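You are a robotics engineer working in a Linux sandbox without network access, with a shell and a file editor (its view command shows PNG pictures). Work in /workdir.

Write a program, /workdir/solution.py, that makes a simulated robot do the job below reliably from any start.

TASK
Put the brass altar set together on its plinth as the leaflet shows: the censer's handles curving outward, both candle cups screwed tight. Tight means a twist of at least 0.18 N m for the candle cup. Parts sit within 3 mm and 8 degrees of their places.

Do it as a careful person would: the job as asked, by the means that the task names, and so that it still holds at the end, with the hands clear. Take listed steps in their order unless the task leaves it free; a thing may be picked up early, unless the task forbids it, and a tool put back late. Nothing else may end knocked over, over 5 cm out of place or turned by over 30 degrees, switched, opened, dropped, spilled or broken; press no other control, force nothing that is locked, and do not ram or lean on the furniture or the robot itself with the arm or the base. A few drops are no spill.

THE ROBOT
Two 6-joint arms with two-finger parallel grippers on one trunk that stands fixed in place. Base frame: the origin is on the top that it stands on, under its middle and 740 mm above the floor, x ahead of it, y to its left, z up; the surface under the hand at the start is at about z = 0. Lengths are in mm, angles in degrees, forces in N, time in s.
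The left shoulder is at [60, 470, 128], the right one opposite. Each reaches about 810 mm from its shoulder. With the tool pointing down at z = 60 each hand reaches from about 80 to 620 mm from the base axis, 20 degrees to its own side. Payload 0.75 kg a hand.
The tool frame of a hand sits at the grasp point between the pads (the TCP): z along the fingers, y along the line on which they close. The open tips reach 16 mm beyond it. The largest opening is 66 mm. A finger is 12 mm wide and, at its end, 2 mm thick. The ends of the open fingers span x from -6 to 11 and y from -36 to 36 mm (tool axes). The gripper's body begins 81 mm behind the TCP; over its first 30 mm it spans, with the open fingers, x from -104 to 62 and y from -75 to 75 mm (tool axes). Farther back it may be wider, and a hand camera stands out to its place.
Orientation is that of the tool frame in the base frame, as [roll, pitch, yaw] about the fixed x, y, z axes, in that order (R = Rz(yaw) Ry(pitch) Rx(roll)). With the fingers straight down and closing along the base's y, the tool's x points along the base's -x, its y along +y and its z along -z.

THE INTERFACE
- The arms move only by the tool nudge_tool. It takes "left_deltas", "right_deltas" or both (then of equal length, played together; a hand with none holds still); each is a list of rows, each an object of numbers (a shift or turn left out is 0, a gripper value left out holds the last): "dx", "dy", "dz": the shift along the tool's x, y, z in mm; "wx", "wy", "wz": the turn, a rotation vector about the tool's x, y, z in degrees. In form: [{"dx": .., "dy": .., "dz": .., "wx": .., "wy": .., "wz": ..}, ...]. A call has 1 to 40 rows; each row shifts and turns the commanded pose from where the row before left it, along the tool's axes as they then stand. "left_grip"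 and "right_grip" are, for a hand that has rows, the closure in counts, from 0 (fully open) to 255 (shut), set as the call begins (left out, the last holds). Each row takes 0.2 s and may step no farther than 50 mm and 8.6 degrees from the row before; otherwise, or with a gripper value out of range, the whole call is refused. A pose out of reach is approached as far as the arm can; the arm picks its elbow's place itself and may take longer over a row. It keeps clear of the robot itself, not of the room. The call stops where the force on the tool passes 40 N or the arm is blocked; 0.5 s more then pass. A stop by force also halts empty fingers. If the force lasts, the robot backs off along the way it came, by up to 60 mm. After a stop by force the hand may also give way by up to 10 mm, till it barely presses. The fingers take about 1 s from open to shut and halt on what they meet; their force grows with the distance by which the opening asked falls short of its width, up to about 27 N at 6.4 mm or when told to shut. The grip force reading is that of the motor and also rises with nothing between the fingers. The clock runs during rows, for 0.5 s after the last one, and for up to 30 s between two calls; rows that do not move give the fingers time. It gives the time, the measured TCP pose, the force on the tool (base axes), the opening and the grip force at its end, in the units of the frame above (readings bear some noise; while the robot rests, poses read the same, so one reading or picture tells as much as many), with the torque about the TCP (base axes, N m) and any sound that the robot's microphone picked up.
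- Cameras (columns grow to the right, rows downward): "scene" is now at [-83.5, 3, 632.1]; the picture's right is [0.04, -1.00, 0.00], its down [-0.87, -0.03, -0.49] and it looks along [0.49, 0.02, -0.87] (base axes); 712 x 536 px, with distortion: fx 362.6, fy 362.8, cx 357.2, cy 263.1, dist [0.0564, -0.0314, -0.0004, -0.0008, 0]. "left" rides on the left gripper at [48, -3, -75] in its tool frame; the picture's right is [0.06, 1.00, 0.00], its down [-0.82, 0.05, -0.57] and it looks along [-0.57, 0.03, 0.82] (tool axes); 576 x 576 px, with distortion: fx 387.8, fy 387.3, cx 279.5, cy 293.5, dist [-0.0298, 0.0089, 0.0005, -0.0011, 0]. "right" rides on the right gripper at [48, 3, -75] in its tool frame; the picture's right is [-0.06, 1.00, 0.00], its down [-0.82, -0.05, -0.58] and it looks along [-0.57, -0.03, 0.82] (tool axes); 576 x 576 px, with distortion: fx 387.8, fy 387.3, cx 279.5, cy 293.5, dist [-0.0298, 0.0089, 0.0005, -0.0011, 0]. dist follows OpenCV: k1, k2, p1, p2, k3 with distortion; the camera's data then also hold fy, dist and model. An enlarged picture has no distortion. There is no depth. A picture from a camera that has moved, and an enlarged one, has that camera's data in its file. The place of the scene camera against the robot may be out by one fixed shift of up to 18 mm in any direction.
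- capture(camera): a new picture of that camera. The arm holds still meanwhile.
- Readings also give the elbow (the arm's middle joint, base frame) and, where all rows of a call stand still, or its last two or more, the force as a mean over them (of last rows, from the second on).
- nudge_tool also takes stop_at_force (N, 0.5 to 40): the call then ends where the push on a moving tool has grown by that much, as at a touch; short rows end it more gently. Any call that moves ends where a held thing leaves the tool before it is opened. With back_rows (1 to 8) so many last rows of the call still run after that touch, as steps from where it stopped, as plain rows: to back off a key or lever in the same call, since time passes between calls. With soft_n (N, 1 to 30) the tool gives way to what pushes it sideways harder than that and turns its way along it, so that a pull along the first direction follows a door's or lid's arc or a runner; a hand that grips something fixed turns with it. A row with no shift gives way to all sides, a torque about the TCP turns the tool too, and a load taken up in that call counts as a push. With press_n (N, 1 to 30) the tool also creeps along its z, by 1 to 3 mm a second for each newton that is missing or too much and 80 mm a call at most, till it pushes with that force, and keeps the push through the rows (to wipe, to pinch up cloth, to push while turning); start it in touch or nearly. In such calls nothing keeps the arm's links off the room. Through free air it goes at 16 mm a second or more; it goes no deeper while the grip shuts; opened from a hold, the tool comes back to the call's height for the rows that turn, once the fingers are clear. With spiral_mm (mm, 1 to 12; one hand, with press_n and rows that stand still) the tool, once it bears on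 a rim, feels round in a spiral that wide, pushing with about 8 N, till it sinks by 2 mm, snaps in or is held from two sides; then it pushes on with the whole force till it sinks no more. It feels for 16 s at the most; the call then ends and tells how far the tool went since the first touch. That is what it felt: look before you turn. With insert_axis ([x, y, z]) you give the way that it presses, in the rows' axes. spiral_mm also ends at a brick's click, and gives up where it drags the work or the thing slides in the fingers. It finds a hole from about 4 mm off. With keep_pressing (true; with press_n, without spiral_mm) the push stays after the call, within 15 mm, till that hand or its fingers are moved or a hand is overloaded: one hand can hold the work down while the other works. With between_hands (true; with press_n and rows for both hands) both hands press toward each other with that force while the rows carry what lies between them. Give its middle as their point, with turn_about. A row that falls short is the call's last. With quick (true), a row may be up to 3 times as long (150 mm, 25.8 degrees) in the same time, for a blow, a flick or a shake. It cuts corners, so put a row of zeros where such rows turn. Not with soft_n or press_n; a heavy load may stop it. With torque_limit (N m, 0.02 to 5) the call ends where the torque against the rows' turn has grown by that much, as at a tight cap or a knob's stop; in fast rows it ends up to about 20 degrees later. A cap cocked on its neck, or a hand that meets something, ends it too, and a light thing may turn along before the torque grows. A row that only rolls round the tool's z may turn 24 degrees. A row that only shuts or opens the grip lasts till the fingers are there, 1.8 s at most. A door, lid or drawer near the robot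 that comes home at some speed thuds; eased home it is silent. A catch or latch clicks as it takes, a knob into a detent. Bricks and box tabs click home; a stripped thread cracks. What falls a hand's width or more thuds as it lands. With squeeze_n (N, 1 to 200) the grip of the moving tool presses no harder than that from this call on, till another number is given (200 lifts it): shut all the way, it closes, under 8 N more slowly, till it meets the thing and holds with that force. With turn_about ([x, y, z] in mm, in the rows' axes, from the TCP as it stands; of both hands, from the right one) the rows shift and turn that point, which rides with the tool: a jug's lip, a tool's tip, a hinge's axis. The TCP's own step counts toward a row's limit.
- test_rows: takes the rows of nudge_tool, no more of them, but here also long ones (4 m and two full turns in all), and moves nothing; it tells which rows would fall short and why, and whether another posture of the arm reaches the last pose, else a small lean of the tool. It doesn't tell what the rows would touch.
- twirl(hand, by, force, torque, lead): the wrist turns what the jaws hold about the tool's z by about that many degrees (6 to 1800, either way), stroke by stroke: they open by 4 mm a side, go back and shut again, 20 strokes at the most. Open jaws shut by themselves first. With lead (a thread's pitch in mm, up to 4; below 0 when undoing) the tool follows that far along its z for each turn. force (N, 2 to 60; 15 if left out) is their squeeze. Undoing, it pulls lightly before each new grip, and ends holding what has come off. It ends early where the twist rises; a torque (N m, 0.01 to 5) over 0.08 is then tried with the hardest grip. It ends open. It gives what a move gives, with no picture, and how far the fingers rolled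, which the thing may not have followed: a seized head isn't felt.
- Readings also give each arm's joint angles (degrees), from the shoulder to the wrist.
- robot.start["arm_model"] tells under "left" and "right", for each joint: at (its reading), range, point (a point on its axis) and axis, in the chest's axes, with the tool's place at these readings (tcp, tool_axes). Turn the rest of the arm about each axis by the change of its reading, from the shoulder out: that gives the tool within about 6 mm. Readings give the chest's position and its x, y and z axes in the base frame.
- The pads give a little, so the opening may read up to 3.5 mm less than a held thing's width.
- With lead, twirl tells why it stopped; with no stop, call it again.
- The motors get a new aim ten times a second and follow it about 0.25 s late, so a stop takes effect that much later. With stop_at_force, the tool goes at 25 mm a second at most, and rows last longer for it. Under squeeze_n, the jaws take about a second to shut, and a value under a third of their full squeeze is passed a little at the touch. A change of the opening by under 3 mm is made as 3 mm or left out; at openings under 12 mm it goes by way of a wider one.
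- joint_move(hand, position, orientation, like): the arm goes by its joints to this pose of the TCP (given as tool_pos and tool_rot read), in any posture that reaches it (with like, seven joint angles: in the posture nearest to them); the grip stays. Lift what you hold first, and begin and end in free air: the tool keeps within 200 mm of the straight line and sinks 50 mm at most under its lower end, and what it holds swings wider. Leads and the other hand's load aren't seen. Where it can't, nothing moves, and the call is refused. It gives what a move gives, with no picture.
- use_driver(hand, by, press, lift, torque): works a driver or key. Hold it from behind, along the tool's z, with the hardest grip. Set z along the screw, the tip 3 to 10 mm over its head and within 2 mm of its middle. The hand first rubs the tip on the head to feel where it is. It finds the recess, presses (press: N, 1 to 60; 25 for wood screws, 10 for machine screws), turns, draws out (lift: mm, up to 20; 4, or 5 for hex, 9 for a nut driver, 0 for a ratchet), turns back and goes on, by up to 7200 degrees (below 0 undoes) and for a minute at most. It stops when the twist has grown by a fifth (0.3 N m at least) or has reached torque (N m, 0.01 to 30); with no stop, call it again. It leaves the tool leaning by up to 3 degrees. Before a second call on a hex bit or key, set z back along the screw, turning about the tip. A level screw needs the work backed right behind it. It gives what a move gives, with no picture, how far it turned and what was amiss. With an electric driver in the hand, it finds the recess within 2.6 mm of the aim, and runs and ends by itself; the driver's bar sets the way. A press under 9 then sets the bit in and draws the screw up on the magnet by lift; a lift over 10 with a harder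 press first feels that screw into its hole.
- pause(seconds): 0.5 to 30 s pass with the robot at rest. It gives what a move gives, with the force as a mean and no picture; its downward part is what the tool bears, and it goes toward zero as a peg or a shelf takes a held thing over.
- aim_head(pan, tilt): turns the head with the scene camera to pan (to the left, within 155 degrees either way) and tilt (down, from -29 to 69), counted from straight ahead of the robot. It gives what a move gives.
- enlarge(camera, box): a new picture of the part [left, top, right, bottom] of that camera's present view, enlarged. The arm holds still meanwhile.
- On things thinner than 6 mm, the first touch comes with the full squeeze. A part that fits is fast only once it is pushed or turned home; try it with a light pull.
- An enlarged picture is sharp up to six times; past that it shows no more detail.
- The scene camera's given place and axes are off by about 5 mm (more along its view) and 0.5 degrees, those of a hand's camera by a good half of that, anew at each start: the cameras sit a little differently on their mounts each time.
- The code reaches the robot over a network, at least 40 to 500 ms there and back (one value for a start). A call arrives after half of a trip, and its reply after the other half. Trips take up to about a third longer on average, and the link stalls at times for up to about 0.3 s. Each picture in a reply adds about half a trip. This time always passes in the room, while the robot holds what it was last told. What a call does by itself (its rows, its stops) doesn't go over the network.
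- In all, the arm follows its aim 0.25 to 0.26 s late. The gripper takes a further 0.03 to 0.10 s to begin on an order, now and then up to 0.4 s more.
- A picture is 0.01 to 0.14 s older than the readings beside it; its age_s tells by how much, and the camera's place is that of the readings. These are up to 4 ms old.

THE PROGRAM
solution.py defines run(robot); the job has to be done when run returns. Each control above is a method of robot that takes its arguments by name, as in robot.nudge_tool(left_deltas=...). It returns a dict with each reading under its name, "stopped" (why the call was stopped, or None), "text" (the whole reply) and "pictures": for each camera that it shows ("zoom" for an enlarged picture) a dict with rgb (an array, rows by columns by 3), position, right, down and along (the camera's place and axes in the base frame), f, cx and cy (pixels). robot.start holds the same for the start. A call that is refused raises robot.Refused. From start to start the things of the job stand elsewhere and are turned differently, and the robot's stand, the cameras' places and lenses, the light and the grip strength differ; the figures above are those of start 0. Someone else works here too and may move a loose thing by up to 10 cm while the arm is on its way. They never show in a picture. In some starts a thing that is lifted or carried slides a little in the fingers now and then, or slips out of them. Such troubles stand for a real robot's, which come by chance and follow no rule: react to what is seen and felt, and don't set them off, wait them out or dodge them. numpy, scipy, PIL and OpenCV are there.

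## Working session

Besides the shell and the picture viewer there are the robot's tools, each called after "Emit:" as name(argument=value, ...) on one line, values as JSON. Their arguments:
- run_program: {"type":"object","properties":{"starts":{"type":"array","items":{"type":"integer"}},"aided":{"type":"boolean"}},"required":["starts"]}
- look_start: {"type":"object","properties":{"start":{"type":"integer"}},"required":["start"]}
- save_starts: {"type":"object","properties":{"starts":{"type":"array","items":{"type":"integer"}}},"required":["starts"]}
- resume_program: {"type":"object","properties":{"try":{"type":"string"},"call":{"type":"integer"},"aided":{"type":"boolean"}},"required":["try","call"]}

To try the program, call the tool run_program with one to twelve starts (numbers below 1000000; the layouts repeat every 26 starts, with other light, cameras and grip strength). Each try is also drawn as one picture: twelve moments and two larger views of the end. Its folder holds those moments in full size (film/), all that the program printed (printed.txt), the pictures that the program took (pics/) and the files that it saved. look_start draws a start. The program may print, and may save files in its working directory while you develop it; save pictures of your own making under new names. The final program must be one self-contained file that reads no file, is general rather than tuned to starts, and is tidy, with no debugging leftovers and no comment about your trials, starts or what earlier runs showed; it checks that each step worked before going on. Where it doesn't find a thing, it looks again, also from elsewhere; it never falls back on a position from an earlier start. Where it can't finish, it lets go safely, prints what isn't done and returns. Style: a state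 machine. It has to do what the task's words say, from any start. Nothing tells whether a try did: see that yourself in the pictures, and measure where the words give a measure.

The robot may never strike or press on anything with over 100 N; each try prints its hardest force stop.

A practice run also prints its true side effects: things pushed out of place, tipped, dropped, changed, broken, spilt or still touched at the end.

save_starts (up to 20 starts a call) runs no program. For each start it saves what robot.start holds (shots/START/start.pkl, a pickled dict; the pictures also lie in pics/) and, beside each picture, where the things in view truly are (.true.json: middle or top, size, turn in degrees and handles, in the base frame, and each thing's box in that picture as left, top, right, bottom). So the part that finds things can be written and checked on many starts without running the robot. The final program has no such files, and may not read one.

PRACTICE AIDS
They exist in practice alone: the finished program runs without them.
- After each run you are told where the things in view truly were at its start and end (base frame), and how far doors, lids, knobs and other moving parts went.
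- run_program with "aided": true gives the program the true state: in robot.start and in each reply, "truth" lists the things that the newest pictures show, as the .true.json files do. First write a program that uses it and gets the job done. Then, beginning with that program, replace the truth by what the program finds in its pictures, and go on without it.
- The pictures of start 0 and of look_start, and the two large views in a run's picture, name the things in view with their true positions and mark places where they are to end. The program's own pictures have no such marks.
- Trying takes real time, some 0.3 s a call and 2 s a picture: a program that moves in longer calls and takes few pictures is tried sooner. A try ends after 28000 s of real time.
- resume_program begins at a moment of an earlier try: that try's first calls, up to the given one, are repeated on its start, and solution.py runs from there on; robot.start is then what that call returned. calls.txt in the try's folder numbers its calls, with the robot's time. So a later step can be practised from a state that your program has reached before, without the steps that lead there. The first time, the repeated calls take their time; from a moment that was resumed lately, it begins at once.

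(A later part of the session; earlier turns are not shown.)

```bash
cd /workdir; cat src/f_*.py
```

```text
from e_world import *


# ---------------------------------------------------------------- room to move

# The robot itself keeps a hand this far from its arm's base.
SHY_OF_BASE = 23.0
HAND_CORNERS = HAND.vertices
FINGER_CORNERS = np.vstack([mesh.vertices for mesh in (FINGER_ENDS[0], FINGER_ROOTS[0])])


def height_of_hand(poses, opening):
    """How high the fingers and the gripper's body are above the table at tool poses."""
    up, fingers = poses[..., 2, :], FINGER_CORNERS + (0, opening / 2, 0)
    return [(up[..., :3] @ corners.T).min(-1) + up[..., 3]
            for corners in (np.vstack([fingers, fingers * (1, -1, 1)]), HAND_CORNERS)]


def home_of(arm):
    """Where an idle hand waits: out of the way, with its camera on the middle of the table."""
    y = arm.shoulder[1, 3]
    return shift(300, y, 280) @ spin("z", -78 * np.sign(y)) @ spin("y", 168)


class Room:
    """Tells how much room an arm has among everything else."""

    def __init__(self, world, arm, ignoring=(), adding=()):
        self.arm = arm
        ignoring = [arm.load, *arm.bodies[1:], *ignoring]
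        points = np.vstack([apply(body.world, body.mesh.cloud) for body in (*world.bodies, *adding) if body not in ignoring])
        self.points = points[points[:, 2] > 1.5]
        self.tree = KDTree(self.points, balanced_tree=False)
        self.base = apply(arm.shoulder, ARM_BASE.sparse)

    def near(self, T, middle, radius):
        found = self.tree.query_ball_point(apply(T, middle), radius, return_sorted=False)
        return apply(inverse(T), self.points[found])

    def at(self, T, closed, opened):
        """The room, up to 30 mm, of the fingers between two openings and of the rest of the arm."""
        fingers, hand = height_of_hand(T, opened)
        fingers = min(fingers, finger_distances(self.near(T, (0, 0, -30), 100), closed, opened).min(initial=30))
        hand = min(hand, hand_distances(self.near(T, (-20, 0, -125), 135)).min(initial=30))
        hand = min(hand, hand_distances(apply(inverse(T), self.base)).min() - SHY_OF_BASE)
        forearm = apply(self.arm.linkage.poses(self.arm.solve(T))[1], np.linspace((0, 0, 0), (0, 0, FOREARM + 20), 9))
        return fingers, min(hand, self.tree.query(forearm, distance_upper_bound=90)[0].min() - 50)

    def in_transit(self, T):
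        """The least room of the fingers as they are, the arm and what it holds."""
        fingers, hand = self.at(T, self.arm.opening, self.arm.opening)
        room, load = min(fingers, hand - 5), self.arm.load
        if load:
            points = apply(T @ load.T, load.mesh.sparse)
            room = min(room, points[:, 2].min(), self.tree.query(points, distance_upper_bound=32)[0].min() - 2)
        return room

    def penalty(self, poses, width):
        """The cost of how near the hand comes to things at the poses, as it opens or closes on the width."""
        fingers, hand = np.min([self.at(T, width, opening_for(width)) for T in poses], axis=0)
        if fingers < 0.8 or hand < 0:
            return np.inf
        return max(0, 1.5 - fingers / 4) ** 2 + max(0, 2 - hand / 12) ** 2 + (hand < 7) * (27 - hand)

    def raised(self, T, height):
        """Readings for the pose lifted to a height, drawn in or pushed out as far as the arm needs."""
        T = shift(z=max(height - T[2, 3], 0)) @ T
        outward = unit((T[:3, 3] - self.arm.shoulder[:3, 3]) * (1, 1, 0))
        options = self.arm.solve(pose(p=np.outer([0, -20, 20, -40, 40, -70, -110], outward)) @ T)
        return options[np.argmin(np.maximum(strain(options), 1.5))]

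    def way(self, start, goal, margin):
        """The readings at the corners of the lowest clear way between two tool poses, or None."""
        ends = self.arm.solve(np.array([start, goal]))
        rooms = [self.in_transit(T) - 1.5 for T in (start, goal)]
        low, high = sorted((start[2, 3], goal[2, 3]))
        for height in [low, *(high + rise for rise in (0, 30, 60, 100, 150, 210))]:
            corners = [ends[0], *(self.raised(T, height) for T in (start, goal) if T[2, 3] < height - 1), ends[1]]
            if np.isinf(strain(np.array(corners[1:-1] or [JOINT_LIMITS.mean(0)]))).any():
                continue
            poses = self.arm.linkage.poses(self.arm.sweep(corners, 12, ease=False))[2]
            tapers = [room + margin * gap(poses, T)[0] / 90 for room, T in zip(rooms, (start, goal))]
            needed = np.minimum(margin, np.minimum(*tapers))
            order = np.argsort(np.arange(len(poses)) % 5, kind="stable")
            if all(self.in_transit(poses[k]) >= needed[k] for k in order):
                return corners
        return None


# ---------------------------------------------------------------- choosing grasps

TAKE, SEAT, SET_DOWN, OFFER, RECEIVE = "take", "seat", "set down", "offer", "receive"
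HOVER = 12.0
# A handle is light enough to be turned into line by pads that close on it askew.
SKEWS = [pose(p=PINCH - 2 * UP) @ from_twist((0, 0, 0, 13 * x, 0, 13 * z)) @ pose(p=-PINCH)
         for x, z in itertools.product((-1, 0, 1), repeat=2) if x or z]
Move = namedtuple("Move", "action arm subject part_pose tool_pose width")
Stroke = namedtuple("Stroke", "arm grasp first middle last")


def standoff(mesh, grasp):
    """How far the open hand stays back from a grasp so as to be clear of the part and see it."""
    return float(np.clip(FINGERTIP + 14 - apply(inverse(grasp), mesh.vertices)[:, 2].min(), 45, 95))


def free_spots(world, part, count=10):
    """Places on the table, between the arms, that leave room for a part and a hand."""
    bodies = [body for body in world.things + [CAMERA_POLE] if body is not part]
    tree = KDTree(np.vstack([apply(body.world, body.mesh.cloud)[:, :2] for body in bodies]))
    grid = np.mgrid[100:480:15, -330:331:15].reshape(2, -1).T.astype(float)
    room = tree.query(grid)[0] - np.linalg.norm(part.mesh.high[:2])
    merit = np.where(room > 28, np.minimum(room, 70) - np.abs(grid[:, 1]) / 8 - np.abs(grid[:, 0] - 230) / 10, -np.inf)
    spots = []
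    while len(spots) < count and np.isfinite(merit.max()):
        spots.append(grid[merit.argmax()])
        merit[np.linalg.norm(grid - spots[-1], axis=1) < 90] = -np.inf
    return np.reshape(spots, (-1, 2))


def way_to_let_go(world, arm):
    """A move that sets the held part down as it hangs, or None."""
    room, part, moves = Room(world, arm), arm.load, []
    for spot, yaw in itertools.product(free_spots(world, part), range(0, 360, 30)):
        T = spin("z", yaw) @ arm.pose
        fingers, hand = height_of_hand(T, opening_for(arm.opening))
        lowest = min(apply(T @ part.T, part.mesh.vertices)[:, 2].min(), fingers - 2, hand - 9)
        T = shift(*spot - apply(T @ part.T, part.mesh.middle)[:2], -lowest) @ T
        cost = strain(arm.solve(np.array([T, shift(z=25) @ T]))).max() + room.penalty([T], arm.opening)
        moves.append((cost, Move(SET_DOWN, arm, None, T @ part.T, T, arm.opening)))
    cost, move = min(moves, key=lambda pair: pair[0], default=(np.inf, None))
    return move if np.isfinite(cost) else None


def best_stroke(world, cup):
    """The arm, the grasp and the range of clockwise turns that do best for screwing a cup on, or None."""
    point, width = CUP.pinches[0].point, CUP.pinches[0].width
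    grasps = [pose(p=np.negative(point)) @ T for T in CUP.grasps.poses if T[2, 2] < -0.6 and T[1, 1] > 0]
    turns, best, best_merit = np.arange(720, 0, -10), None, 0
    for arm, other in itertools.permutations(world.arms):
        room = Room(world, arm, [cup] + other.bodies[1:])
        for grasp in grasps:
            tools = pose(p=apply(cup.world, point)) @ spin("z", turns[:36]) @ grasp
            rooms = (room.at(T, width, opening_for(width)) if cost < 1.3 else (0, 0)
                     for T, cost in zip(tools, strain(arm.solve(tools))))
            free = [fingers > 6 and hand > 14 for fingers, hand in rooms] * 2
            for clear, run in itertools.groupby(zip(free, turns), key=lambda pair: pair[0]):
                run = [turn for _, turn in run][:25]
                merit, middle = clear * (run[0] - run[-1]) * grasp[2, 2] ** 2, run[len(run) // 2]
                entry = arm.solve(tools[(720 - middle) // 10 % 36] @ shift(z=-45))
                if merit > best_merit and run[0] - run[-1] >= 30 and np.isfinite(strain(entry)):
                    best, best_merit = Stroke(arm, grasp, run[0], middle, run[-1]), merit
    return best


class Route:
    """The cheapest chain of moves that brings one of some parts to one of some places, or else to a free spot.

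    It is a shortest path in a graph whose nodes are holds and resting poses. An edge's cost is at first
    hopeful; the room that the hand has is only measured for the edges of the best chain so far."""

    GOAL, START = 0, 1

    def __init__(self, world, parts, places, shunned=(), foreseen=()):
        self.world, self.parts, self.kind, self.shunned, self.foreseen = world, parts, parts[0].kind, shunned, foreseen
        self.grasps, self.nodes, self.batches, self.rooms = self.kind.grasps, 2, [], {}
        holder = next((arm for arm in world.arms if arm.load is parts[0]), None)
        if holder:
            held = inverse(parts[0].T)
            like = self.nearest_grasp(held)
            self.grasps = Grasps(*(np.r_[known, [new]] for known, new in zip(self.grasps, (
                self.turn @ held, self.grasps.widths[like], 0))))
        every = np.arange(len(self.grasps.poses))
        self.holds = {arm: self.new_nodes(len(every)) for arm in world.arms}
        if holder:
            self.holds[holder][-1] = self.START
        for arm, holds in self.holds.items():
            for part in [] if holder else parts:
                self.link(TAKE, arm, part, part.world @ self.kind.copies[:, None], every, self.START, holds)
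            for name in places:
                self.link(SEAT, arm, name, world.seat(name) @ self.kind.copies[:, None], every, holds, self.GOAL)
        self.cost, self.moves = self.search()
        if self.cost > 4:
            self.link_regrasps(every, final=not places)
            if places:
                self.link_handovers(like if holder else None)
            if self.kind is HANDLE and not holder:
                self.link_skews(every)
            self.cost, self.moves = self.search()

    def nearest_grasp(self, held):
        """The listed grasp most like the one that the hand has; the part's symmetry may turn it."""
        distance, angle = gap(self.kind.copies[:, None] @ held, self.grasps.poses)
        turn, like = np.unravel_index(np.argmin(distance + angle), angle.shape)
        self.turn = self.kind.copies[turn]
        return like

    def new_nodes(self, count):
        self.nodes += count
        return np.arange(self.nodes - count, self.nodes)

    def link(self, action, arm, subject, part_poses, grasps, sources, targets, extra=0.0):
        """Adds an edge for each pose of the part and grasp that the arm can reach; tells which those are."""
        tools = part_poses @ self.grasps.poses[grasps]
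        shape = tools.shape[:-2]
        chosen = tools[..., 2, 2] < (0.35 if action in (OFFER, RECEIVE) else -0.3)
        if action in (TAKE, RECEIVE):
            chosen &= grasps < len(self.kind.grasps.poses)
        tools, part_poses = tools[chosen], np.broadcast_to(part_poses, shape + (4, 4))[chosen]
        grasps, sources, targets, extra = (np.broadcast_to(v, shape)[chosen] for v in (grasps, sources, targets, extra))
        rise = PLACES[subject].depth + HOVER if action == SEAT else 25
        costs = np.max([strain(arm.solve(T)) for T in (tools, tools @ shift(z=-50), shift(z=rise) @ tools)], axis=0)
        lean = angle_between(tools[:, :3, 2], -UP)
        costs = costs + 0.3 + extra + (lean / (120 if action in (OFFER, RECEIVE) else 45)) ** 2
        costs += (action in (TAKE, RECEIVE)) * self.grasps.costs[grasps]
        fingers, hand = height_of_hand(tools, opening_for(self.grasps.widths.max()))
        costs[(fingers < -5) | (hand < 7)] = np.inf
        for shunned in self.shunned:
            if shunned.action == action and shunned.arm is arm:
                distance, angle = gap(tools, shunned.tool_pose)
                costs += 2.0 * ((distance < 25) & (angle < 25))
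        kept = np.isfinite(costs)
        self.batches.append(dict(action=action, arm=arm, subject=subject, part_poses=part_poses[kept],
                                 grasps=grasps[kept], sources=sources[kept], targets=targets[kept],
                                 costs=costs[kept], judged=set()))
        chosen[chosen] = kept
        return chosen

    def link_skews(self, every):
        """Edges that take a part a little askew; their pose of the part is the one that it gets in the hand."""
        poses = self.grasps.poses
        for (arm, holds), part, skew in itertools.product(self.holds.items(), self.parts, SKEWS):
            tools = part.world @ poses @ skew
            lift = np.clip(1.3 - height_of_hand(tools, opening_for(self.grasps.widths.max()))[0], 0, 2)
            self.link(TAKE, arm, part, shift(z=lift) @ tools @ inverse(poses), every, self.START, holds, 1.5 + lift / 2)

    def link_regrasps(self, every, final):
        """Edges that set the part down on the table and, unless that is final, take it again."""
        rests = np.array([spin("z", yaw) @ rest for rest in self.kind.steady
                          for yaw in range(0, 360 // len(self.kind.copies) if rest[2, 2] > 0.99 else 360, 30)])
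        spots = free_spots(self.world, self.parts[0])
        poses = (shift(spots[:, :1], spots[:, 1:]) @ rests).reshape(-1, 1, 1, 4, 4) @ self.kind.copies[:, None]
        level = np.abs((poses @ self.grasps.poses)[..., 2, 1]) < 0.2
        station, turn, grasps = np.nonzero(level)
        nodes, poses = self.new_nodes(len(poses))[station], poses[station, turn, 0]
        for arm, holds in self.holds.items():
            self.link(SET_DOWN, arm, None, poses, grasps, holds[grasps], self.GOAL if final else nodes, 2.0)
            self.link(TAKE, arm, None, poses, grasps, nodes, holds[grasps])

    def link_handovers(self, like):
        """Edges that pass the part from hand to hand."""
        if self.kind.handovers is None:
            return
        gives, takes, turns, costs = self.kind.handovers
        if like is not None:
            pairs = np.r_[np.arange(len(gives)), np.flatnonzero(gives == like)]
            gives = np.r_[gives, np.full(len(pairs) - len(gives), len(self.grasps.poses) - 1)]
            takes, turns, costs = takes[pairs], turns[pairs], costs[pairs]
        poses = np.array([pose(p=point) @ spin("z", yaw) @ spin("x", tilt) @ spin("y", nod)
                          for point in ((190, 0, 170), (200, 0, 240)) for yaw in range(0, 360, 30)
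                          for tilt in (-60, -30, 0, 30, 60) for nod in (-45, 0, 45)])
        offers, pair_offer = np.unique(gives, return_inverse=True)
        for giver, taker in itertools.permutations(self.world.arms):
            nodes = self.new_nodes(len(poses) * len(offers)).reshape(len(poses), -1)
            possible = self.link(OFFER, giver, None, poses[:, None], offers, self.holds[giver][offers], nodes, 2.5)
            station, pair = np.nonzero(possible[:, pair_offer])
            self.link(RECEIVE, taker, None, poses[station] @ turns[pair], takes[pair],
                      nodes[station, pair_offer[pair]], self.holds[taker][takes[pair]], costs[pair])

    def move(self, batch, k):
        T, grasp = batch["part_poses"][k], batch["grasps"][k]
        return Move(batch["action"], batch["arm"], batch["subject"], T, T @ self.grasps.poses[grasp],
                    self.grasps.widths[grasp])

    def penalty(self, move):
        """What the nearness of other things adds to a move's cost."""
        moved = move.subject if move.action == TAKE and move.subject else self.parts[0] if len(self.parts) == 1 else None
        if (move.arm, moved) not in self.rooms:
            others = [body for arm in self.world.arms if arm is not move.arm for body in arm.bodies[1:]]
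            self.rooms[move.arm, moved] = Room(self.world, move.arm, [moved] + others, self.foreseen)
        poses = [move.tool_pose @ shift(z=-back) for back in (0, 20, 45)]
        if move.action == SEAT:
            poses.append(shift(z=PLACES[move.subject].depth / 2 + HOVER) @ move.tool_pose)
        return self.rooms[move.arm, moved].penalty(poses, move.width)

    def search(self):
        """The cost and the moves of the best chain whose edges have all been judged."""
        if not self.batches:
            return np.inf, []
        sources, targets, costs = (np.concatenate([b[key] for b in self.batches]) for key in ("sources", "targets", "costs"))
        firsts = np.cumsum([0] + [len(batch["costs"]) for batch in self.batches])
        order = np.argsort(sources, kind="stable")
        nodes, starts = np.unique(sources[order], return_index=True)
        leaving = dict(zip(nodes, np.split(order, starts[1:])))
        for _ in range(1500 if len(order) else 0):
            to_go = np.full(self.nodes, np.inf)
            to_go[self.GOAL] = 0
            ranked_costs, ranked_targets = costs[order], targets[order]
            for _ in range(6):
                to_go[nodes] = np.minimum.reduceat(ranked_costs + to_go[ranked_targets], starts)
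            if np.isinf(to_go[self.START]):
                break
            chain, node = [], self.START
            while node != self.GOAL:
                edge = leaving[node][np.argmin(costs[leaving[node]] + to_go[targets[leaving[node]]])]
                number = np.searchsorted(firsts, edge, side="right") - 1
                chain.append((edge, self.batches[number], edge - firsts[number]))
                node = targets[edge]
            hopeful = [(edge, batch, k) for edge, batch, k in chain if k not in batch["judged"]]
            for edge, batch, k in hopeful:
                batch["judged"].add(k)
                costs[edge] = batch["costs"][k] = costs[edge] + self.penalty(self.move(batch, k))
            if sum(costs[edge] for edge, _, _ in chain) < to_go[self.START] + 0.15:
                return to_go[self.START], [self.move(batch, k) for _, batch, k in chain]
        return np.inf, []


def rescue(world):
    """The moves that bring to a free spot a part which the growing set would hem in, if there is one."""
    seats = {None: world.plinth.world}
    for name, place in PLACES.items():
        seats[name] = seats[place.bearer] @ place.seat
    for part in world.loose():
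        if np.all(np.abs(apply(inverse(world.plinth.world), part.middle)) < PLINTH.mesh.high + 110):
            foreseen = [Body(place.kind.mesh, seats[name]) for name, place in PLACES.items()
                        if PARTS.index(place.kind) <= PARTS.index(part.kind)]
            now, later = Route(world, [part], []), Route(world, [part], [], foreseen=foreseen)
            if later.cost > max(now.cost + 1.5, 6):
                return now.moves
    return []
```

```bash
cd /workdir; cat src/g_*.py
```

```text
from f_planner import *


# ---------------------------------------------------------------- the job

HELD_SIGMA = np.array([2.5, 0.5, 2.5, 1.5, 4.0, 3.0])
UNWATCHED_SIGMA = (2.0, 2.0, 0.0, 0.0, 0.0, 3.0)
# The twist, in N m, by which a tight cup resists more than one that still runs on its thread.
TIGHT = 0.185
PATIENCE = 30
HEAD_AHEAD = (8, 58)
HEAD_TURNS = [(45, 58), (-40, 58), (0, 69), (0, 42)]
TABLE_PATCHES = [(430, 200), (430, -120), (200, 180), (200, -150), (520, 20), (380, 430), (380, -400)]


class Assembly:
    """The state machine: each state is a method that returns the next one."""

    def __init__(self, robot):
        self.robot, self.world = robot, World(robot)
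        self.arm = self.part = self.place = self.stroke = None
        self.moves, self.shunned, self.twists, self.tight = [], [], [], set()
        self.stops = [(arm, *stop) for arm in self.world.arms for stop in ((430, 5, 0), (370, 10, 50), (330, 0, -50))]
        self.progress = self.tries = self.searches = self.attempts = self.hard_strokes = 0
        self.just_surveyed = False

    def run(self):
        state = self.begin
        while state:
            state = self.step(state)

    def step(self, state):
        """Runs a state; whatever goes wrong in it leads to recovery, while patience lasts."""
        try:
            return state()
        except Exception as trouble:
            print(f"Trouble in '{state.__name__}': {trouble}")
            self.tries += 1
            return self.recover if self.tries < PATIENCE + 12 else self.report

    # ------------------------------------------------------------ moving

    def other(self, arm):
        return self.world.arms[arm is self.world.arms[0]]

    def travel(self, arm, goal):
        """Takes the hand to a pose, straight or by way of its home, with a wide berth if there is one."""
        room = Room(self.world, arm)
        for margin, stops in itertools.product((22, 7), ([arm.pose, goal], [arm.pose, home_of(arm), goal])):
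            ways = [room.way(start, end, margin) for start, end in zip(stops, stops[1:])]
            if None not in ways:
                legs = [arm.sweep(leg, 30) for corners in ways for leg in zip(corners, corners[1:])]
                return arm.follow(np.vstack(legs), still=2)
        raise Trouble(f"no clear way for the {arm.side} arm")

    def park(self, *arms):
        for arm in sorted(arms, key=lambda arm: arm.load is not None):
            if gap(arm.pose, home_of(arm))[0] > 60:
                self.travel(arm, home_of(arm))

    def point_camera(self, arm, target, distance, lean=0, roll=0):
        """Takes the hand to where its camera sees a point a little above the fingers."""
        goals = []
        for more in (0, 10, 20, 35):
            T = spin("z", heading(target - arm.shoulder[:3, 3])) @ spin("y", 180 - lean - more) @ spin("z", roll)
            goals.append(pose(p=target - apply(T @ arm.camera.T, distance * unit((0, -0.15, 1)))) @ T)
        self.park(self.other(arm))
        self.travel(arm, min(goals, key=lambda T: strain(arm.solve(T))))

    def lower(self, tool_at, depth):
        """Lowers the held part until it gets no further; tool_at gives the tool's pose for a height of the part."""
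        arm, stalls = self.arm, 0
        height = (arm.pose - tool_at(0))[2, 3]
        while stalls < 2 and height > 0.8:
            step = 10 if 12 < height < depth - 8 and not stalls else 4
            arm.glide(tool_at(max(height - step, -0.5 - stalls)), 2.5, free=False)
            last, height = height, (arm.pose - tool_at(0))[2, 3]
            stalls = stalls + 1 if last - height < 0.5 else 0

    # ------------------------------------------------------------ holding

    def shut_on(self, arm, width):
        arm.grip(0)
        if not (arm.pinching and -4.5 < arm.opening - width < 2):
            raise Trouble(f"the fingers have not closed on the {self.part.kind.name}")

    def hold(self, arm, part_pose):
        self.arm, arm.load = arm, self.part
        self.world.attach(self.part, arm.tool, part_pose, HELD_SIGMA, arm.pose @ pose(p=PINCH))

    def allow_slide(self, scale):
        self.world.belief.loosen(self.part, HELD_SIGMA * scale, self.arm.pose @ pose(p=PINCH))

    def find_in_hand(self):
        """Finds the held part in the hand's picture, also where it has slid or swung between the pads."""
        part, held, view = self.part, self.part.T, self.arm.camera.view()
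        for scale, angle in [(1, 0)] + [(2.5, angle) for angle in (0, 20, -20, 45, -45, 70, -70)] * self.arm.pinching:
            part.T = pose(p=PINCH) @ spin("y", angle) @ pose(p=-PINCH) @ held
            self.world.belief.reset(part, HELD_SIGMA * scale, self.arm.pose @ pose(p=PINCH))
            if part in self.world.look([view], [part]):
                return
        part.T = held
        raise Trouble(f"the {part.kind.name} is not seen in the hand")

    def tool_for(self, wanted):
        """The tool pose that gives the held part a pose."""
        return nearest_copy(self.part.kind, wanted, self.part.world) @ inverse(self.part.T)

    def tool_over(self, height):
        """The tool pose that holds the part at a height over its seat, a little aside if the middle keeps failing."""
        aside = 0.55 * np.sqrt(max(self.attempts - 1, 0)) * np.exp(2.4j * self.attempts)
        return self.tool_for(self.world.seat(self.place) @ shift(aside.real, aside.imag, height))

    def tool_on_cup(self, turn, press=0.0):
        return pose(p=apply(self.part.world, CUP.pinches[0].point) - UP * press) @ spin("z", turn) @ self.stroke.grasp

    def swing_round(self, start, end):
        """Turns the open hand about the cup."""
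        turns = np.linspace(start, end, 2 + int(abs(end - start) / 7))
        self.arm.follow(self.arm.solve(np.array([self.tool_on_cup(turn) for turn in turns])))

    def turn_cup(self):
        """Turns the gripped cup step by step while feeling the twist: how far it got, and whether the cup resisted.

        The hand leans lightly on the cup, which keeps the foot in its frame. The stroke also ends where the twist
        is very high or has been high for long, before the pads can slide off."""
        arm, stroke = self.arm, self.stroke
        turn, gripped, felt = stroke.first, arm.opening, []
        press = (self.tool_on_cup(turn) - arm.pose)[2, 3] + 2
        while turn > stroke.last and arm.opening > gripped - 1:
            turn -= 3 if len(felt) < 3 or np.mean(felt[-3:]) > TIGHT / 4 else 9
            arm.follow(arm.solve(self.tool_on_cup(turn, press)[None]))
            self.twists.append(arm.twist)
            felt.append(arm.twist - np.clip(np.median(self.twists), 0.03, 0.09))
            means = np.convolve([0, 0] + felt, np.ones(3) / 3)[2:-2]
            if felt[-1] > 1.4 * TIGHT or means[-1] >= TIGHT or len(felt) > 8 and means[-8:].min() > 0.6 * TIGHT:
                return turn, True
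        return turn, False

    def look_at_seat(self, *also_needed):
        """Looks from three sides at the part near its place, and tells how far it is from its seat."""
        world, part = self.world, self.part
        point = part.world[:3, 3] + UP * min(part.mesh.middle[2], 20) / 2
        radius = max(part.mesh.radius + 15, 60)
        cameras = (world.eye, self.other(self.arm).camera)
        seen = world.look_at_set([self.arm.camera.view()] + [camera.closeup(point, radius) for camera in cameras], [part])
        for thing in (part, *also_needed):
            if thing not in seen:
                raise Trouble(f"the {thing.kind.name} is not where it should be")
        return world.offset(self.place, part)

    def undone(self):
        """The places that are empty, and those whose cups are not tight."""
        seated = self.world.seated
        return [name for name, place in PLACES.items()
                if name not in seated or place.kind is CUP and seated[name] not in self.tight]

    # ------------------------------------------------------------ states: getting to know the table

    def begin(self):
        for arm in self.world.arms:
            arm.follow(arm.sweep([arm.joints, *arm.line(arm.pose, home_of(arm), 100)], 30), still=2)
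            self.world.locate_camera(arm)
        return self.survey

    def survey(self):
        """Brings what is known of the table up to date, with both arms out of the way."""
        world = self.world
        self.park(*world.arms)
        self.robot.aim_head(pan=HEAD_AHEAD[0], tilt=HEAD_AHEAD[1])
        view = world.overview()
        if world.plinth:
            world.follow_plinth(view)
        world.drop_vanished(view)
        world.survey(view)
        self.just_surveyed = True
        return self.calibrate if self.stops and world.plinth else self.choose

    def calibrate(self):
        """Looks at the table from several postures, which shows the errors of the arms and the cameras."""
        world = self.world
        arm, *stop = self.stops.pop(0)
        self.point_camera(arm, world.plinth.middle + (0, np.sign(arm.shoulder[1, 3]) * 60, 0), *stop)
        world.look([arm.camera.view()], [world.plinth] + world.all_of(BLOCK) + world.loose())
        if self.stops:
            return self.calibrate
        for leaflet in world.all_of(LEAFLET):
            world.forget(leaflet)
        return self.survey

    def search(self):
        """Looks for what is missing from one more place: first with the head, then with the hands."""
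        world = self.world
        for part in [part for part in world.loose() if part.quality < 0.8 and not self.searches]:
            world.forget(part)
        turn = self.searches % (len(HEAD_TURNS) + len(TABLE_PATCHES))
        self.searches += 1
        if turn < len(HEAD_TURNS):
            self.park(*world.arms)
            self.robot.aim_head(pan=HEAD_TURNS[turn][0], tilt=HEAD_TURNS[turn][1])
            world.survey(world.overview())
        else:
            x, y = TABLE_PATCHES[turn - len(HEAD_TURNS)]
            arm = world.arms[y < 0]
            self.point_camera(arm, np.array([x, y, 0]), 400)
            world.survey(arm.camera.view())
            world.survey(world.overview())
        return self.survey

    def choose(self):
        """Plans the next step of the leaflet."""
        world, undone = self.world, self.undone()
        if len(PLACES) - len(undone) > self.progress:
            self.progress, self.tries, self.searches, self.shunned = len(PLACES) - len(undone), 0, 0, []
        self.tries += 1
        if any(arm.load for arm in world.arms):
            return self.decide
        if not undone:
            return self.inspect
        if self.tries > PATIENCE:
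            return self.finish
        kind = PLACES[undone[0]].kind
        self.place = next((name for name in undone if name in world.seated), None)
        if self.place and kind is CUP:
            return self.reach_for_cup
        if not world.plinth or not world.loose(kind):
            return self.search
        self.moves = rescue(world) if not self.progress and self.tries < PATIENCE / 2 else []
        if self.moves:
            return self.reach
        in_the_way = [part for part in world.loose(kind) if overlap(part, world.plinth)]
        for parts in filter(None, (in_the_way, world.loose(kind))):
            self.moves = Route(world, parts, world.open_places(kind), self.shunned).moves
            if self.moves:
                return self.reach
        for part in world.loose(kind):
            world.forget(part)
        return self.search

    # ------------------------------------------------------------ states: taking a part

    def reach(self):
        """Brings the open hand before the part, and makes sure that all is still as planned."""
        world, move = self.world, self.moves[0]
        self.arm, self.part = arm, part = move.arm, move.subject
        to_part, doubt = inverse(part.world), world.belief.doubt(part, arm.camera)
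        self.park(self.other(arm))
        self.travel(arm, arm.backed(move.tool_pose, standoff(part.mesh, to_part @ move.tool_pose) + 40 * (doubt > 4)))
        arm.grip(opening_for(move.width))
        just_surveyed, self.just_surveyed = self.just_surveyed, False
        if not just_surveyed and world.drop_vanished(world.overview()):
            return self.survey
        world.belief.loosen(part, UNWATCHED_SIGMA, pose(p=part.middle))
        if part not in world.look([arm.camera.view(), world.eye.closeup(part.middle, part.mesh.radius + 30)], [part]):
            world.forget(part)
            return self.survey
        correction = part.world @ to_part
        self.moves[0] = move._replace(part_pose=correction @ move.part_pose, tool_pose=correction @ move.tool_pose)
        distance, angle = gap(self.moves[0].tool_pose, move.tool_pose)
        return self.grasp if distance < 4 and angle < 6 and doubt <= 4 or self.tries > PATIENCE / 2 else self.choose

    def grasp(self):
        arm, part, move = self.arm, self.part, self.moves[0]
        arm.glide(arm.backed(move.tool_pose, standoff(part.mesh, inverse(part.world) @ move.tool_pose) - FINGERTIP), 6)
        if arm.creep(move.tool_pose):
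            arm.settle(move.tool_pose, tolerance=0.8, tries=3)
        if gap(arm.pose, move.tool_pose)[0] > 8:
            raise Trouble(f"the hand does not get to the {part.kind.name}")
        self.shut_on(arm, move.width)
        self.hold(arm, move.part_pose)
        arm.glide(shift(z=max(25, self.world.engaged(part) + 8)) @ arm.pose, 6)
        self.find_in_hand()
        return self.decide

    def decide(self):
        """Plans on from the way in which the part is really held."""
        world, part = self.world, self.part
        due = self.tries < PATIENCE and part.kind is PLACES[self.undone()[0]].kind
        places = world.open_places(part.kind) if due else []
        self.moves = Route(world, [part], places, self.shunned).moves or [way_to_let_go(world, self.arm)]
        if self.moves[0] is None:
            self.moves = []
            raise Trouble(f"there is no way to go on with the {part.kind.name}")
        return {SEAT: self.carry, SET_DOWN: self.set_down, OFFER: self.hand_over}[self.moves[0].action]

    def set_down(self):
        world, arm, part, move = self.world, self.arm, self.part, self.moves[0]
        self.park(self.other(arm))
        self.travel(arm, shift(z=25) @ move.tool_pose)
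        with suppress(Trouble):
            self.find_in_hand()
        rest = nearest_copy(part.kind, move.part_pose, part.world)
        goal = self.tool_for(rest)
        fingers, hand = height_of_hand(goal, opening_for(move.width))
        self.lower(lambda height: shift(z=height + max(0, 1 - fingers, 6 - hand)) @ goal, 8)
        arm.grip(opening_for(move.width))
        arm.load = None
        world.attach(part, None, rest, np.add(ON_THE_TABLE, UNWATCHED_SIGMA), pose(p=part.middle))
        arm.glide(arm.backed(arm.pose, standoff(part.mesh, inverse(rest) @ arm.pose)), 6)
        if part in world.look([arm.camera.view()], [part]):
            return self.choose
        world.forget(part)
        return self.survey

    def hand_over(self):
        world, part, (offer, receive) = self.world, self.part, self.moves[:2]
        giver, taker = offer.arm, receive.arm
        grasp = inverse(offer.tool_pose @ part.T) @ receive.tool_pose
        self.park(taker)
        self.travel(giver, offer.tool_pose)
        self.find_in_hand()
        taker.grip(opening_for(receive.width))
        self.travel(taker, taker.backed(part.world @ grasp, 50))
        self.allow_slide(0.2)
        if part not in world.look([taker.camera.view(), giver.camera.view()], [part]):
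            raise Trouble(f"the {part.kind.name} is not where it is offered")
        taker.glide(part.world @ grasp, 5)
        taker.settle(part.world @ grasp, tolerance=0.7, tries=4)
        self.shut_on(taker, receive.width)
        giver.load = None
        self.hold(taker, part.world)
        giver.grip(opening_for(offer.width))
        giver.glide(giver.backed(giver.pose, 50), 6)
        self.park(giver)
        self.find_in_hand()
        return self.decide

    # ------------------------------------------------------------ states: seating a part

    def carry(self):
        move = self.moves[0]
        self.place, self.attempts = move.subject, 0
        self.park(self.other(self.arm))
        self.travel(self.arm, shift(z=PLACES[self.place].depth + HOVER) @ move.tool_pose)
        self.allow_slide(1)
        return self.align

    def align(self):
        """Brings the part just over its seat, until one more look no longer changes what is known."""
        depth = PLACES[self.place].depth
        for _ in range(5):
            self.allow_slide(0.2)
            before = self.world.offset(self.place, self.part)
            after = self.look_at_seat(self.world.bearer(self.place))
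            distance, angle = gap(self.tool_over(0), self.moves[0].tool_pose)
            if distance > 12 or angle > 12:
                return self.choose
            near = after[2] < depth + 9 and np.abs(after - before).max() < 1.5
            self.arm.settle(self.tool_over(depth + (3.5 if near else 6)), self.part.T[:3, 3], 0.4 if near else 1.0)
            if near:
                return self.insert
        raise Trouble(f"the {self.part.kind.name} does not keep still")

    def insert(self):
        depth = PLACES[self.place].depth
        self.lower(self.tool_over, depth)
        self.allow_slide(0.4)
        height = self.look_at_seat()[2]
        self.attempts += 1
        if height < min(depth - 3.5, 2.5) or height < depth - 4 and self.attempts > 2:
            return self.release
        if self.attempts > 12:
            raise Trouble(f"the {self.part.kind.name} does not go in")
        if height < depth - 4:
            self.arm.glide(self.tool_over(height + 1.5), free=False)
            return self.insert
        self.arm.glide(shift(z=max(depth + 5 - height, 3)) @ self.arm.pose, free=False)
        return self.align

    def release(self):
        """Lets go, draws back and checks that the part has stayed in its seat."""
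        world, arm, part, name = self.world, self.arm, self.part, self.place
        arm.grip(opening_for(self.moves[0].width))
        arm.load, self.moves = None, []
        world.take_in(name, part)
        arm.glide(arm.backed(arm.pose, standoff(part.mesh, inverse(part.world) @ arm.pose)), 6)
        with suppress(Trouble):
            self.look_at_seat()
            if world.sits(name, part):
                return self.choose
        world.forget(part)
        return self.survey

    # ------------------------------------------------------------ states: screwing a cup tight

    def reach_for_cup(self):
        self.part, self.moves, self.twists = self.world.seated[self.place], [], []
        self.attempts = self.hard_strokes = 0
        self.stroke = best_stroke(self.world, self.part)
        if self.stroke is None:
            raise Trouble("neither hand can turn the cup")
        self.arm = arm = self.stroke.arm
        self.park(self.other(arm))
        self.travel(arm, arm.backed(self.tool_on_cup(self.stroke.middle), 45))
        arm.grip(opening_for(CUP.pinches[0].width))
        self.look_at_seat()
        arm.glide(self.tool_on_cup(self.stroke.middle), 5)
        self.swing_round(self.stroke.middle, self.stroke.first)
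        return self.screw

    def screw(self):
        """One stroke. The cup has to resist twice running, each time in a fresh grip."""
        arm, stroke, width = self.arm, self.stroke, CUP.pinches[0].width
        self.world.belief.loosen(self.part, RELEASED_SIGMA * 0.3)
        self.look_at_seat()
        arm.settle(self.tool_on_cup(stroke.first), tolerance=0.7, tries=3)
        self.shut_on(arm, width)
        turn, resisted = self.turn_cup()
        arm.grip(opening_for(width))
        self.hard_strokes = self.hard_strokes + 1 if resisted else self.hard_strokes * (stroke.first - turn < 25)
        self.attempts += 1
        done = self.hard_strokes == 2
        self.swing_round(turn, stroke.middle if done else stroke.first)
        if not done and (len(self.twists) > 600 or self.attempts > 70):
            raise Trouble("the cup does not get tight")
        return self.leave_cup if done else self.screw

    def leave_cup(self):
        """A cup that resists and has sunk by the length of its thread is tight."""
        self.arm.glide(self.arm.backed(self.arm.pose, 45), 6)
        self.world.belief.loosen(self.part, RELEASED_SIGMA * 0.5)
        if self.look_at_seat()[2] > -THREAD * 0.65:
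            raise Trouble("the cup resists before it is down")
        self.tight.add(self.part)
        return self.choose

    # ------------------------------------------------------------ states: trouble and the end

    def recover(self):
        """Frees the hands from whatever they were at, and finds out what they still hold."""
        world = self.world
        self.shunned += self.moves[:1]
        self.moves = []
        for arm in world.arms:
            if arm.load and not arm.pinching:
                world.forget(arm.load)
                arm.load = None
            if arm.pinching and not arm.load:
                arm.grip(opening_for(arm.opening))
            if not arm.load and Room(world, arm).in_transit(arm.pose) < 15:
                with suppress(Trouble):
                    arm.glide(arm.backed(arm.pose, 50), 6)
        if self.arm and self.arm.load:
            with suppress(Trouble):
                self.arm.glide(shift(z=world.engaged(self.part) + 12) @ self.arm.pose, free=False)
                self.find_in_hand()
        elif self.part in world.loose():
            world.forget(self.part)
        return self.survey

    def inspect(self):
        """Checks the whole set once more with the hands clear of it; what has left its seat is done again."""
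        world = self.world
        self.park(*world.arms)
        cameras = (world.eye, *(arm.camera for arm in world.arms))
        views = [camera.closeup(world.plinth.middle + UP * 70, 200) for camera in cameras]
        topmost = {name: part for name, part in world.seated.items() if part.kind in (LID, HANDLE, CUP)}
        seen = world.look_at_set(views, topmost.values())
        for part in [part for name, part in topmost.items() if part in seen and not world.sits(name, part)]:
            world.forget(part)
        world.drop_vanished(views[0])
        return self.survey if self.undone() and self.tries < PATIENCE else self.report

    def finish(self):
        self.park(*self.world.arms)
        return self.report

    def report(self):
        print("Not done: " + ", ".join(self.undone()) if self.undone() else "The altar set is together.")
        return None


def run(robot):
    Assembly(robot).run()
```

```bash
cd /workdir; cat dev/t37.py; cat dev/t22.py; cat dev/dbg.py | head -150
```

```text
"""Offline: routes for parts that have fallen."""
from t22 import *
rng=np.random.default_rng(0)
for kind in [k for k in PARTS if not sys.argv[1:] or k.name.split()[-1] in sys.argv[1:]]:
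  for i,rest in enumerate(kind.fallen):
    out=[]
    for n in (0,7,9,13):
        w=true_world(n)
        for name,p in PLACES.items():
            if PARTS.index(p.kind)<PARTS.index(kind):
                part=w.loose(p.kind)[0]; w.attach(part,w.bearer(name),w.seat(name),[.3]*6); w.seated[name]=part
        part=w.loose(kind)[0]
        for _ in range(200):
            part.T=shift(rng.uniform(150,450),rng.uniform(-330,380))@spin('z',rng.uniform(0,360))@rest
            if not any(overlap(part,o) for o in w.things if o is not part): break
        t=time.time(); R=Route(w,[part],w.open_places(kind)); out.append(f"{R.cost:.0f} {time.time()-t:.0f}s "+' '.join(m.action[0]+show(m)[5:] for m in R.moves))
    print(kind.name,i,'tilt %.0f'%angle_between(rest[:3,2],UP),' | '.join(out),flush=True)
from t20 import *
from f_planner import *
LEAF=pickle.load(open('/workdir/dev/leaflets.pkl','rb')); PERCH={}
def true_world(n):
    s,truth=shot(n); r=Fake.__new__(Fake); r.start=s; w=World(r)
    for a in w.arms:
        a.linkage.turn(a.solve(home_of(a))); a.links[1].T,a.links[2].T,_=a.linkage.poses(a.joints)
    for o in truth:
        T=truth_pose(o)
        if 'leaf' in o['name']: continue
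        if 'handle' in o['name'] and 'cens' in o['name'] and n in PERCH and o['centre'][2]>7: T=PERCH[n]
        w.things.append(Thing(BY[o['name']],T))
    L=[o for o in truth if 'leaf' in o['name']]
    w.things.append(Thing(LEAFLET,shift(L[0]['centre'][0]+15,L[0]['centre'][1]+5)@spin('z',L[0]['yaw']+180) if L else shift(-5)@LEAF[n]))
    return w
def show(m): return f"{m.action[:4]}:{m.arm.side[0]}{angle_between(m.tool_pose[:3,2],-UP):.0f}"
if __name__=='__main__':
  for n in map(int,sys.argv[1:]):
    w=true_world(n); out=[]
    for _ in range(4):
        t=time.time(); M=rescue(w)
        if not M: break
        out.append(f"RESCUE {M[0].subject.kind.name[-4:]} {time.time()-t:.0f}s "+' '.join(map(show,M))); M[0].subject.T=M[-1].part_pose
    while len(w.seated)<13:
        kind=[p.kind for nm,p in PLACES.items() if nm not in w.seated][0]
        places=[nm for nm,p in PLACES.items() if nm not in w.seated and p.kind is kind]
        t=time.time(); R=Route(w,w.loose(kind),places)
        if R.cost>(3 if kind is not HANDLE else 0): out.append(f"{kind.name[-4:]} {R.cost:.1f} {time.time()-t:.0f}s "+' '.join(map(show,R.moves)))
        part,name=(R.moves[0].subject,R.moves[-1].subject) if R.moves else (w.loose(kind)[0],places[0])
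        w.attach(part,w.bearer(name),w.seat(name),[.3]*6); w.seated[name]=part
    print(n,' | '.join(out))
"""Runs the machine with a record of each look (overlay pictures in dbg/), snapshots and resumption."""
from u import *
import os,traceback,glob
import g_machine as G
from g_machine import *
from log import Recorder
def short(k): return k.name.split()[-1]
KINDS=PARTS+[PLINTH,BLOCK,LEAFLET]
SHARED={**{'k'+k.name:k for k in KINDS},**{'m'+k.name:k.mesh for k in KINDS},'hand':HAND,'base':ARM_BASE,'up':UPPER_LINK,'fore':FORE_LINK,'pole':CAMERA_POLE,'polem':CAMERA_POLE.mesh,
  **{'f%d'%i:m for i,m in enumerate(FINGER_ENDS+FINGER_ROOTS)}}
IDS={id(v):k for k,v in SHARED.items()}
class P(pickle.Pickler):
    def persistent_id(s,o):
        if isinstance(o,Recorder): return 'robot'
        if isinstance(o,(Fit,View)) or type(o).__name__ in('function','method'): return 'none'
        if isinstance(o,np.ndarray) and o.ndim==3 and o.shape[0]>400 and o.dtype==np.uint8: return 'img%d,%d'%o.shape[:2]
        return IDS.get(id(o))
class U(pickle.Unpickler):
    robot=None
    def persistent_load(s,k):
        if k.startswith('img'): return np.zeros(tuple(map(int,k[3:].split(',')))+(3,),np.uint8)
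        return s.robot if k=='robot' else None if k=='none' else SHARED[k]
def load(path,robot=None):
    u=U(open(path,'rb')); u.robot=robot; A,state=u.load()
    for o,k in((A,'step'),(A.world,'look')): vars(o).pop(k,None)
    return A,state
def name(b): return short(b.kind) if hasattr(b,'kind') else 'finger'
def mkview(frame,png,focal,centre):
    v=View.__new__(View); v.rgb=cv2.imdecode(np.frombuffer(png,np.uint8),1).astype(np.float32); v.focal,v.centre,v.frame,v.camera=focal,centre,frame,frame; v.size=np.array(v.rgb.shape[1::-1]); return v
def prior(run,n=None):
    f=run if n is None else sorted(glob.glob(f'/workdir/runs/{run}*'))[0]+'/see/%03d.prior'%n
    w,views,watched,a=U(open(f,'rb')).load(); vars(w).pop('look',None)
    return w,[mkview(*v) for v in views],watched,a
def f1(v): return '['+' '.join('%.1f'%x for x in np.ravel(v))+']'
FIT=[None]; _fit=Fit.__init__
def fit_logged(s,*a,**k): FIT[0]=s; _fit(s,*a,**k)
Fit.__init__=fit_logged
_ident=World.identify
def ident_logged(s,view,blob,kinds):
    t=_ident(s,view,blob,kinds)
    print('   found',f"{short(t.kind)} q{t.quality:.2f} {f1(t.middle)} tilt {angle_between(t.world[:3,2],UP):.0f}" if t else f'nothing at {f1(view.on_level(blob.mean(0),20))} n{len(blob)}'); return t
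World.identify=ident_logged
_forget=World.forget
def forget_logged(s,t): print('   forget',short(t.kind),f1(t.middle)); _forget(s,t)
World.forget=forget_logged
_shut=Assembly.shut_on
def shut_logged(s,arm,width):
    try: _shut(s,arm,width)
    finally: print('      shut',arm.opening,'of',width,'force',arm.reply[arm.side+'_grasp_force'])
Assembly.shut_on=shut_logged
_seat=Assembly.look_at_seat
def seat_logged(s,*a,**k):
    o=_seat(s,*a,**k); print('      offset',f1(o)); return o
Assembly.look_at_seat=seat_logged
_glide=Arm.glide
def glide_logged(s,goal,pace=4.,free=True,**k):
    a=s.pose; _glide(s,goal,pace,free,**k); p=s.load.T[:3,3] if s.load else PINCH
    if not free: print('      push',f1(apply(goal,p)-apply(a,p)),'miss',f1(apply(s.pose,p)-apply(goal,p)),'F',f1(s.reply[s.side+'_force']))
Arm.glide=glide_logged
def instrument(robot,limit=None,snap=None):
    for d in('dbg','snap','see'): os.makedirs(d,exist_ok=True)
    robot=Recorder(robot); base=0; state=None
    if snap:
        A,state=load(snap,robot); base=int(os.path.basename(snap)[:4])
    else: A=Assembly(robot)
    w=A.world; count=[0]; t0=time.time(); look=w.look
    def logged(views,watched,*a,**k):
        watched=list(watched); count[0]+=1
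        P(open(f'see/{count[0]:03d}.prior','wb')).dump((w,[(v.frame,cv2.imencode('.png',v.rgb.clip(0,255).round().astype(np.uint8))[1].tobytes(),v.focal,v.centre) for v in views],watched,a))
        t=time.time(); ok=look(views,watched,*a,**k); f=FIT[0]
        txt=' '.join(f"{name(b)}:"+'/'.join('%d'%(100*f.agreement(b,v)[0]) if f.agreement(b,v)[1] else '-' for v in views) for b in ok)
        bad=[name(b) for b in watched if b not in ok and any(v.shows(b) for v in views)]
        print(f"   look {count[0]} s{f.surprise if f else 0:.1f} {txt}",('NOT '+' '.join(bad)) if bad else '')
        for i,v in enumerate(views):
            cv2.imwrite(f'dbg/{count[0]:03d}_{i}.jpg',draw(v,w.bodies,[b for b in watched if v.shows(b)])[...,::-1],[1,93])
        pickle.dump([[(IDS[id(b.mesh)],inverse(v.frame.world)@b.world,b in ok) for b in w.bodies] for v in views],open(f'see/{count[0]:03d}.post','wb'))
        return ok
    w.look=logged
    seq=A.seq=[]
    def step(fn):
        t=fn.__name__; extra=''
        if t in('reach','carry','set_down','hand_over') and A.moves:
            extra=' '.join(f"{m.action[:4]}:{m.arm.side[0]}{angle_between(m.tool_pose[:3,2],-UP):.0f}" for m in A.moves)+' '+str(A.moves[-1].subject)
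        n=base+len(robot.log)
        print(f"[{n} {robot.clock:.0f}s {time.time()-t0:.0f}r] {t} {extra}",flush=True)
        P(open(f'snap/{n:04d}_{t}.pkl','wb')).dump((A,t))
        for e in robot.log[:-3]: e[2].pop('pictures',None)
        if limit and t=='choose' and len(w.seated)>=limit: raise SystemExit
        k=len(A.twists)
        def guarded():
            try: return fn()
            except Trouble as e: seq.append(f'!{n}:{t}:{str(e)[:70]}'); raise
            except Exception as e: traceback.print_exc(file=sys.stdout,limit=-4); seq.append(f'!!{n}:{t}:{e!r}'[:100]); raise
        guarded.__name__=t
        nxt=Assembly.step(A,guarded)
        if t=='screw': print('      twist',' '.join('%d'%round(100*x) for x in A.twists[k:]))
        if t=='reach_for_cup' and A.stroke: print('      stroke',A.stroke.arm.side,'lean %.0f'%angle_between(A.stroke.grasp[:3,2],-UP),A.stroke.first,A.stroke.last)
        if t in('search','set_down') or t=='reach' and nxt==A.survey or t=='insert' and A.attempts in(3,6,9): seq.append(f'{n}:{t}')
        if t=='screw' and A.hard_strokes: seq.append('tw'+'/'.join('%d'%round(100*x) for x in A.twists[max(k,len(A.twists)-4):]))
        return nxt
    A.step=step
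    return A,robot,state
def run(robot,limit=None,snap=None,hook=None,quiet=1):
    out=sys.stdout; sys.stdout=open('trace.txt','w')
    A,robot,state=instrument(robot,limit,glob.glob('/workdir/runs/'+snap)[0] if snap else None)
    try:
        if hook: state=hook(A) or state
        state=getattr(A,state or 'begin')
        while state: state=A.step(state)
    except SystemExit: pass
    except Exception: traceback.print_exc(file=sys.stdout,limit=-4)
    pickle.dump([(n,k,{x:y for x,y in r.items() if x!='pictures'}) for n,k,r in robot.log],open('log.pkl','wb'))
    sys.stdout.close(); sys.stdout=out
    print('; '.join(A.seq)[:900])
    for l in open('trace.txt').readlines()[-quiet:]: print(l.rstrip()[:160])
```

```bash
cd /workdir; for s in 59 60 65; do echo == $s; grep -n -i "left the tool" runs/020_start$s/calls.txt | cut -c1-400; grep -n -i -B3 -A6 "left the tool" runs/020_start$s/trace.txt | cut -c1-220 | head -50; done
```

```text
== 59
250-   look 59 s5.4 handle:72 
251-[333 470s 719r] decide 
252-[333 470s 720r] hand_over offe:r60 rece:l31 seat:l10 second handle
253:Trouble in 'hand_over': the right arm was stopped: stopped in row 6 (right hand): the held thing left the tool; the commanded pose is now the measured one
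254-[334 473s 722r] recover 
255-   forget handle [165.1 -31.0 106.2]
256-[334 473s 722r] survey 
257-   look 60 s1.5 plinth:78 foot:72 foot:58 bowl:89 lid:95 handle:100 NOT stand
258-   found handle q0.86 [97.8 -19.8 5.8] tilt 90
259-[339 481s 734r] choose 
--
424-      push [-1.0 -1.1 -1.4] miss [-0.1 0.7 0.3] F [2.1 1.6 5.3]
425-      push [-0.6 -1.6 -2.0] miss [-0.3 1.4 0.1] F [2.8 1.9 6.3]
426-      shut 25.1 of 26.6 force 32.8
427:Trouble in 'grasp': the left arm was stopped: stopped in row 6 (left hand): the held thing left the tool; the commanded pose is now the measured one
428-[597 847s 1202r] recover 
429-   forget cup [202.6 420.5 37.3]
430-[597 847s 1202r] survey 
431-   look 95 s2.4 plinth:73 foot:62 foot:66 bowl:86 lid:100 handle:86 handle:92 dish:80 dish:73 NOT stand stem stem
432-   found cup q0.88 [206.5 421.3 12.9] tilt 76
433-[602 855s 1210r] choose 
== 60
96-   look 24 s0.9 stand:95 
97-[131 243s 301r] decide 
98-[131 243s 301r] carry seat:l1 stand
99:Trouble in 'carry': the left arm was stopped: stopped in row 5 (left hand): the held thing left the tool; the commanded pose is now the measured one
100-[132 246s 303r] recover 
101-   forget stand [276.3 86.3 69.1]
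102-[132 246s 303r] survey 
103-   look 25 s1.3 plinth:89 foot:66 foot:55 
104-   found stand q0.92 [275.2 88.8 18.9] tilt 0
105-[137 254s 315r] choose 
--
111-      push [-0.7 -0.3 -2.0] miss [0.4 -0.2 0.5] F [0.9 -1.4 4.0]
112-      push [-0.4 0.2 -2.5] miss [-0.6 0.3 -0.7] F [1.2 -1.8 4.3]
113-      shut 35.8 of 36 force 32.5
114:Trouble in 'grasp': the left arm was stopped: stopped in row 6 (left hand): the held thing left the tool; the commanded pose is now the measured one
115-[149 278s 339r] recover 
116-   forget stand [275.2 88.3 45.0]
117-[149 278s 339r] survey 
118-   look 27 s0.8 plinth:87 foot:53 foot:56 
119-   found stand q0.91 [274.5 89.8 18.9] tilt 0
120-[154 286s 349r] choose 
== 65
124-   look 31 s0.4 bowl:100 
125-[178 327s 441r] decide 
126-[178 327s 441r] carry seat:l0 bowl
127:Trouble in 'carry': the left arm was stopped: stopped in row 7 (left hand): the held thing left the tool; the commanded pose is now the measured one
128-[179 330s 444r] recover 
129-   forget bowl [204.8 55.7 134.3]
130-[179 330s 445r] survey 
131-   look 32 s1.3 plinth:82 foot:51 foot:58 stand:93 
132-   found bowl q0.69 [188.9 134.1 28.1] tilt 90
133-[184 342s 459r] choose 
```

```bash
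cd /workdir; cat dev/ed.py; cd dev; time python t37.py 2>&1 | cut -c1-260
```

```text
def sub(f,*pairs):
    f='/workdir/'+f if '/' in f else __import__('glob').glob('/workdir/src/'+f+'_*.py')[0]
    s=open(f).read()
    for a,b in zip(pairs[::2],pairs[1::2]):
        assert s.count(a)==1,(f,a,s.count(a))
        s=s.replace(a,b)
    open(f,'w').write(s)
def between(f,a,b,new):
    f='/workdir/'+f if '/' in f else __import__('glob').glob('/workdir/src/'+f+'_*.py')[0]
    s=open(f).read(); assert s.count(a)==1,(a,s.count(a)); i=s.index(a); j=s.index(b,i) if b else len(s)
    open(f,'w').write(s[:i]+new+s[j:])
candlestick foot 0 tilt 90 3 0s tr30 sr60 | 3 0s tr40 sr50 | 3 0s tl40 sl50 | 4 0s tl20 sl70
candlestick foot 1 tilt 105 32 0s tl35 sl70 | 5 0s tl35 sl70 | 4 0s tl35 sl70 | inf 0s 
censer stand 0 tilt 180 inf 0s  | inf 0s  | inf 0s  | inf 0s 
censer stand 1 tilt 90 6 0s tl30 sl60 tl0 sl0 | inf 0s  | 4 0s tl30 sl60 | 28 0s tl20 sl70
censer stand 2 tilt 90 6 0s tl50 sl40 tl0 sl0 | 6 0s tl30 sl60 tl0 sl0 | 5 0s tl40 sl50 tl0 sl0 | inf 0s 
censer bowl 0 tilt 180 inf 0s  | inf 0s  | inf 0s  | inf 0s 
censer bowl 1 tilt 90 inf 0s  | inf 0s  | inf 0s  | inf 0s 
censer lid 0 tilt 151 inf 1s  | inf 0s  | inf 0s  | inf 0s 
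censer lid 1 tilt 133 inf 0s  | inf 0s  | inf 0s  | inf 0s 
candlestick stem 0 tilt 94 3 0s tl34 sl60 | 3 0s tr44 sr50 | inf 1s  | 3 0s tr44 sr50
drip dish 0 tilt 180 inf 3s  | inf 5s  | inf 2s  | inf 2s 
candle cup 0 tilt 180 6 2s tr10 or107 rl60 sl10 | 6 3s tr10 or107 rl60 sl10 | 6 1s tl10 ol107 rr42 sr30 | 6 2s tr10 or107 rl60 sl10
candle cup 1 tilt 90 5 1s tr10 or55 rl45 sl0 | 3 0s tl40 sl50 | 3 0s tl40 sl50 | 3 0s tr40 sr50
real	0m32.641s
user	0m42.707s
sys	0m0.775s
```

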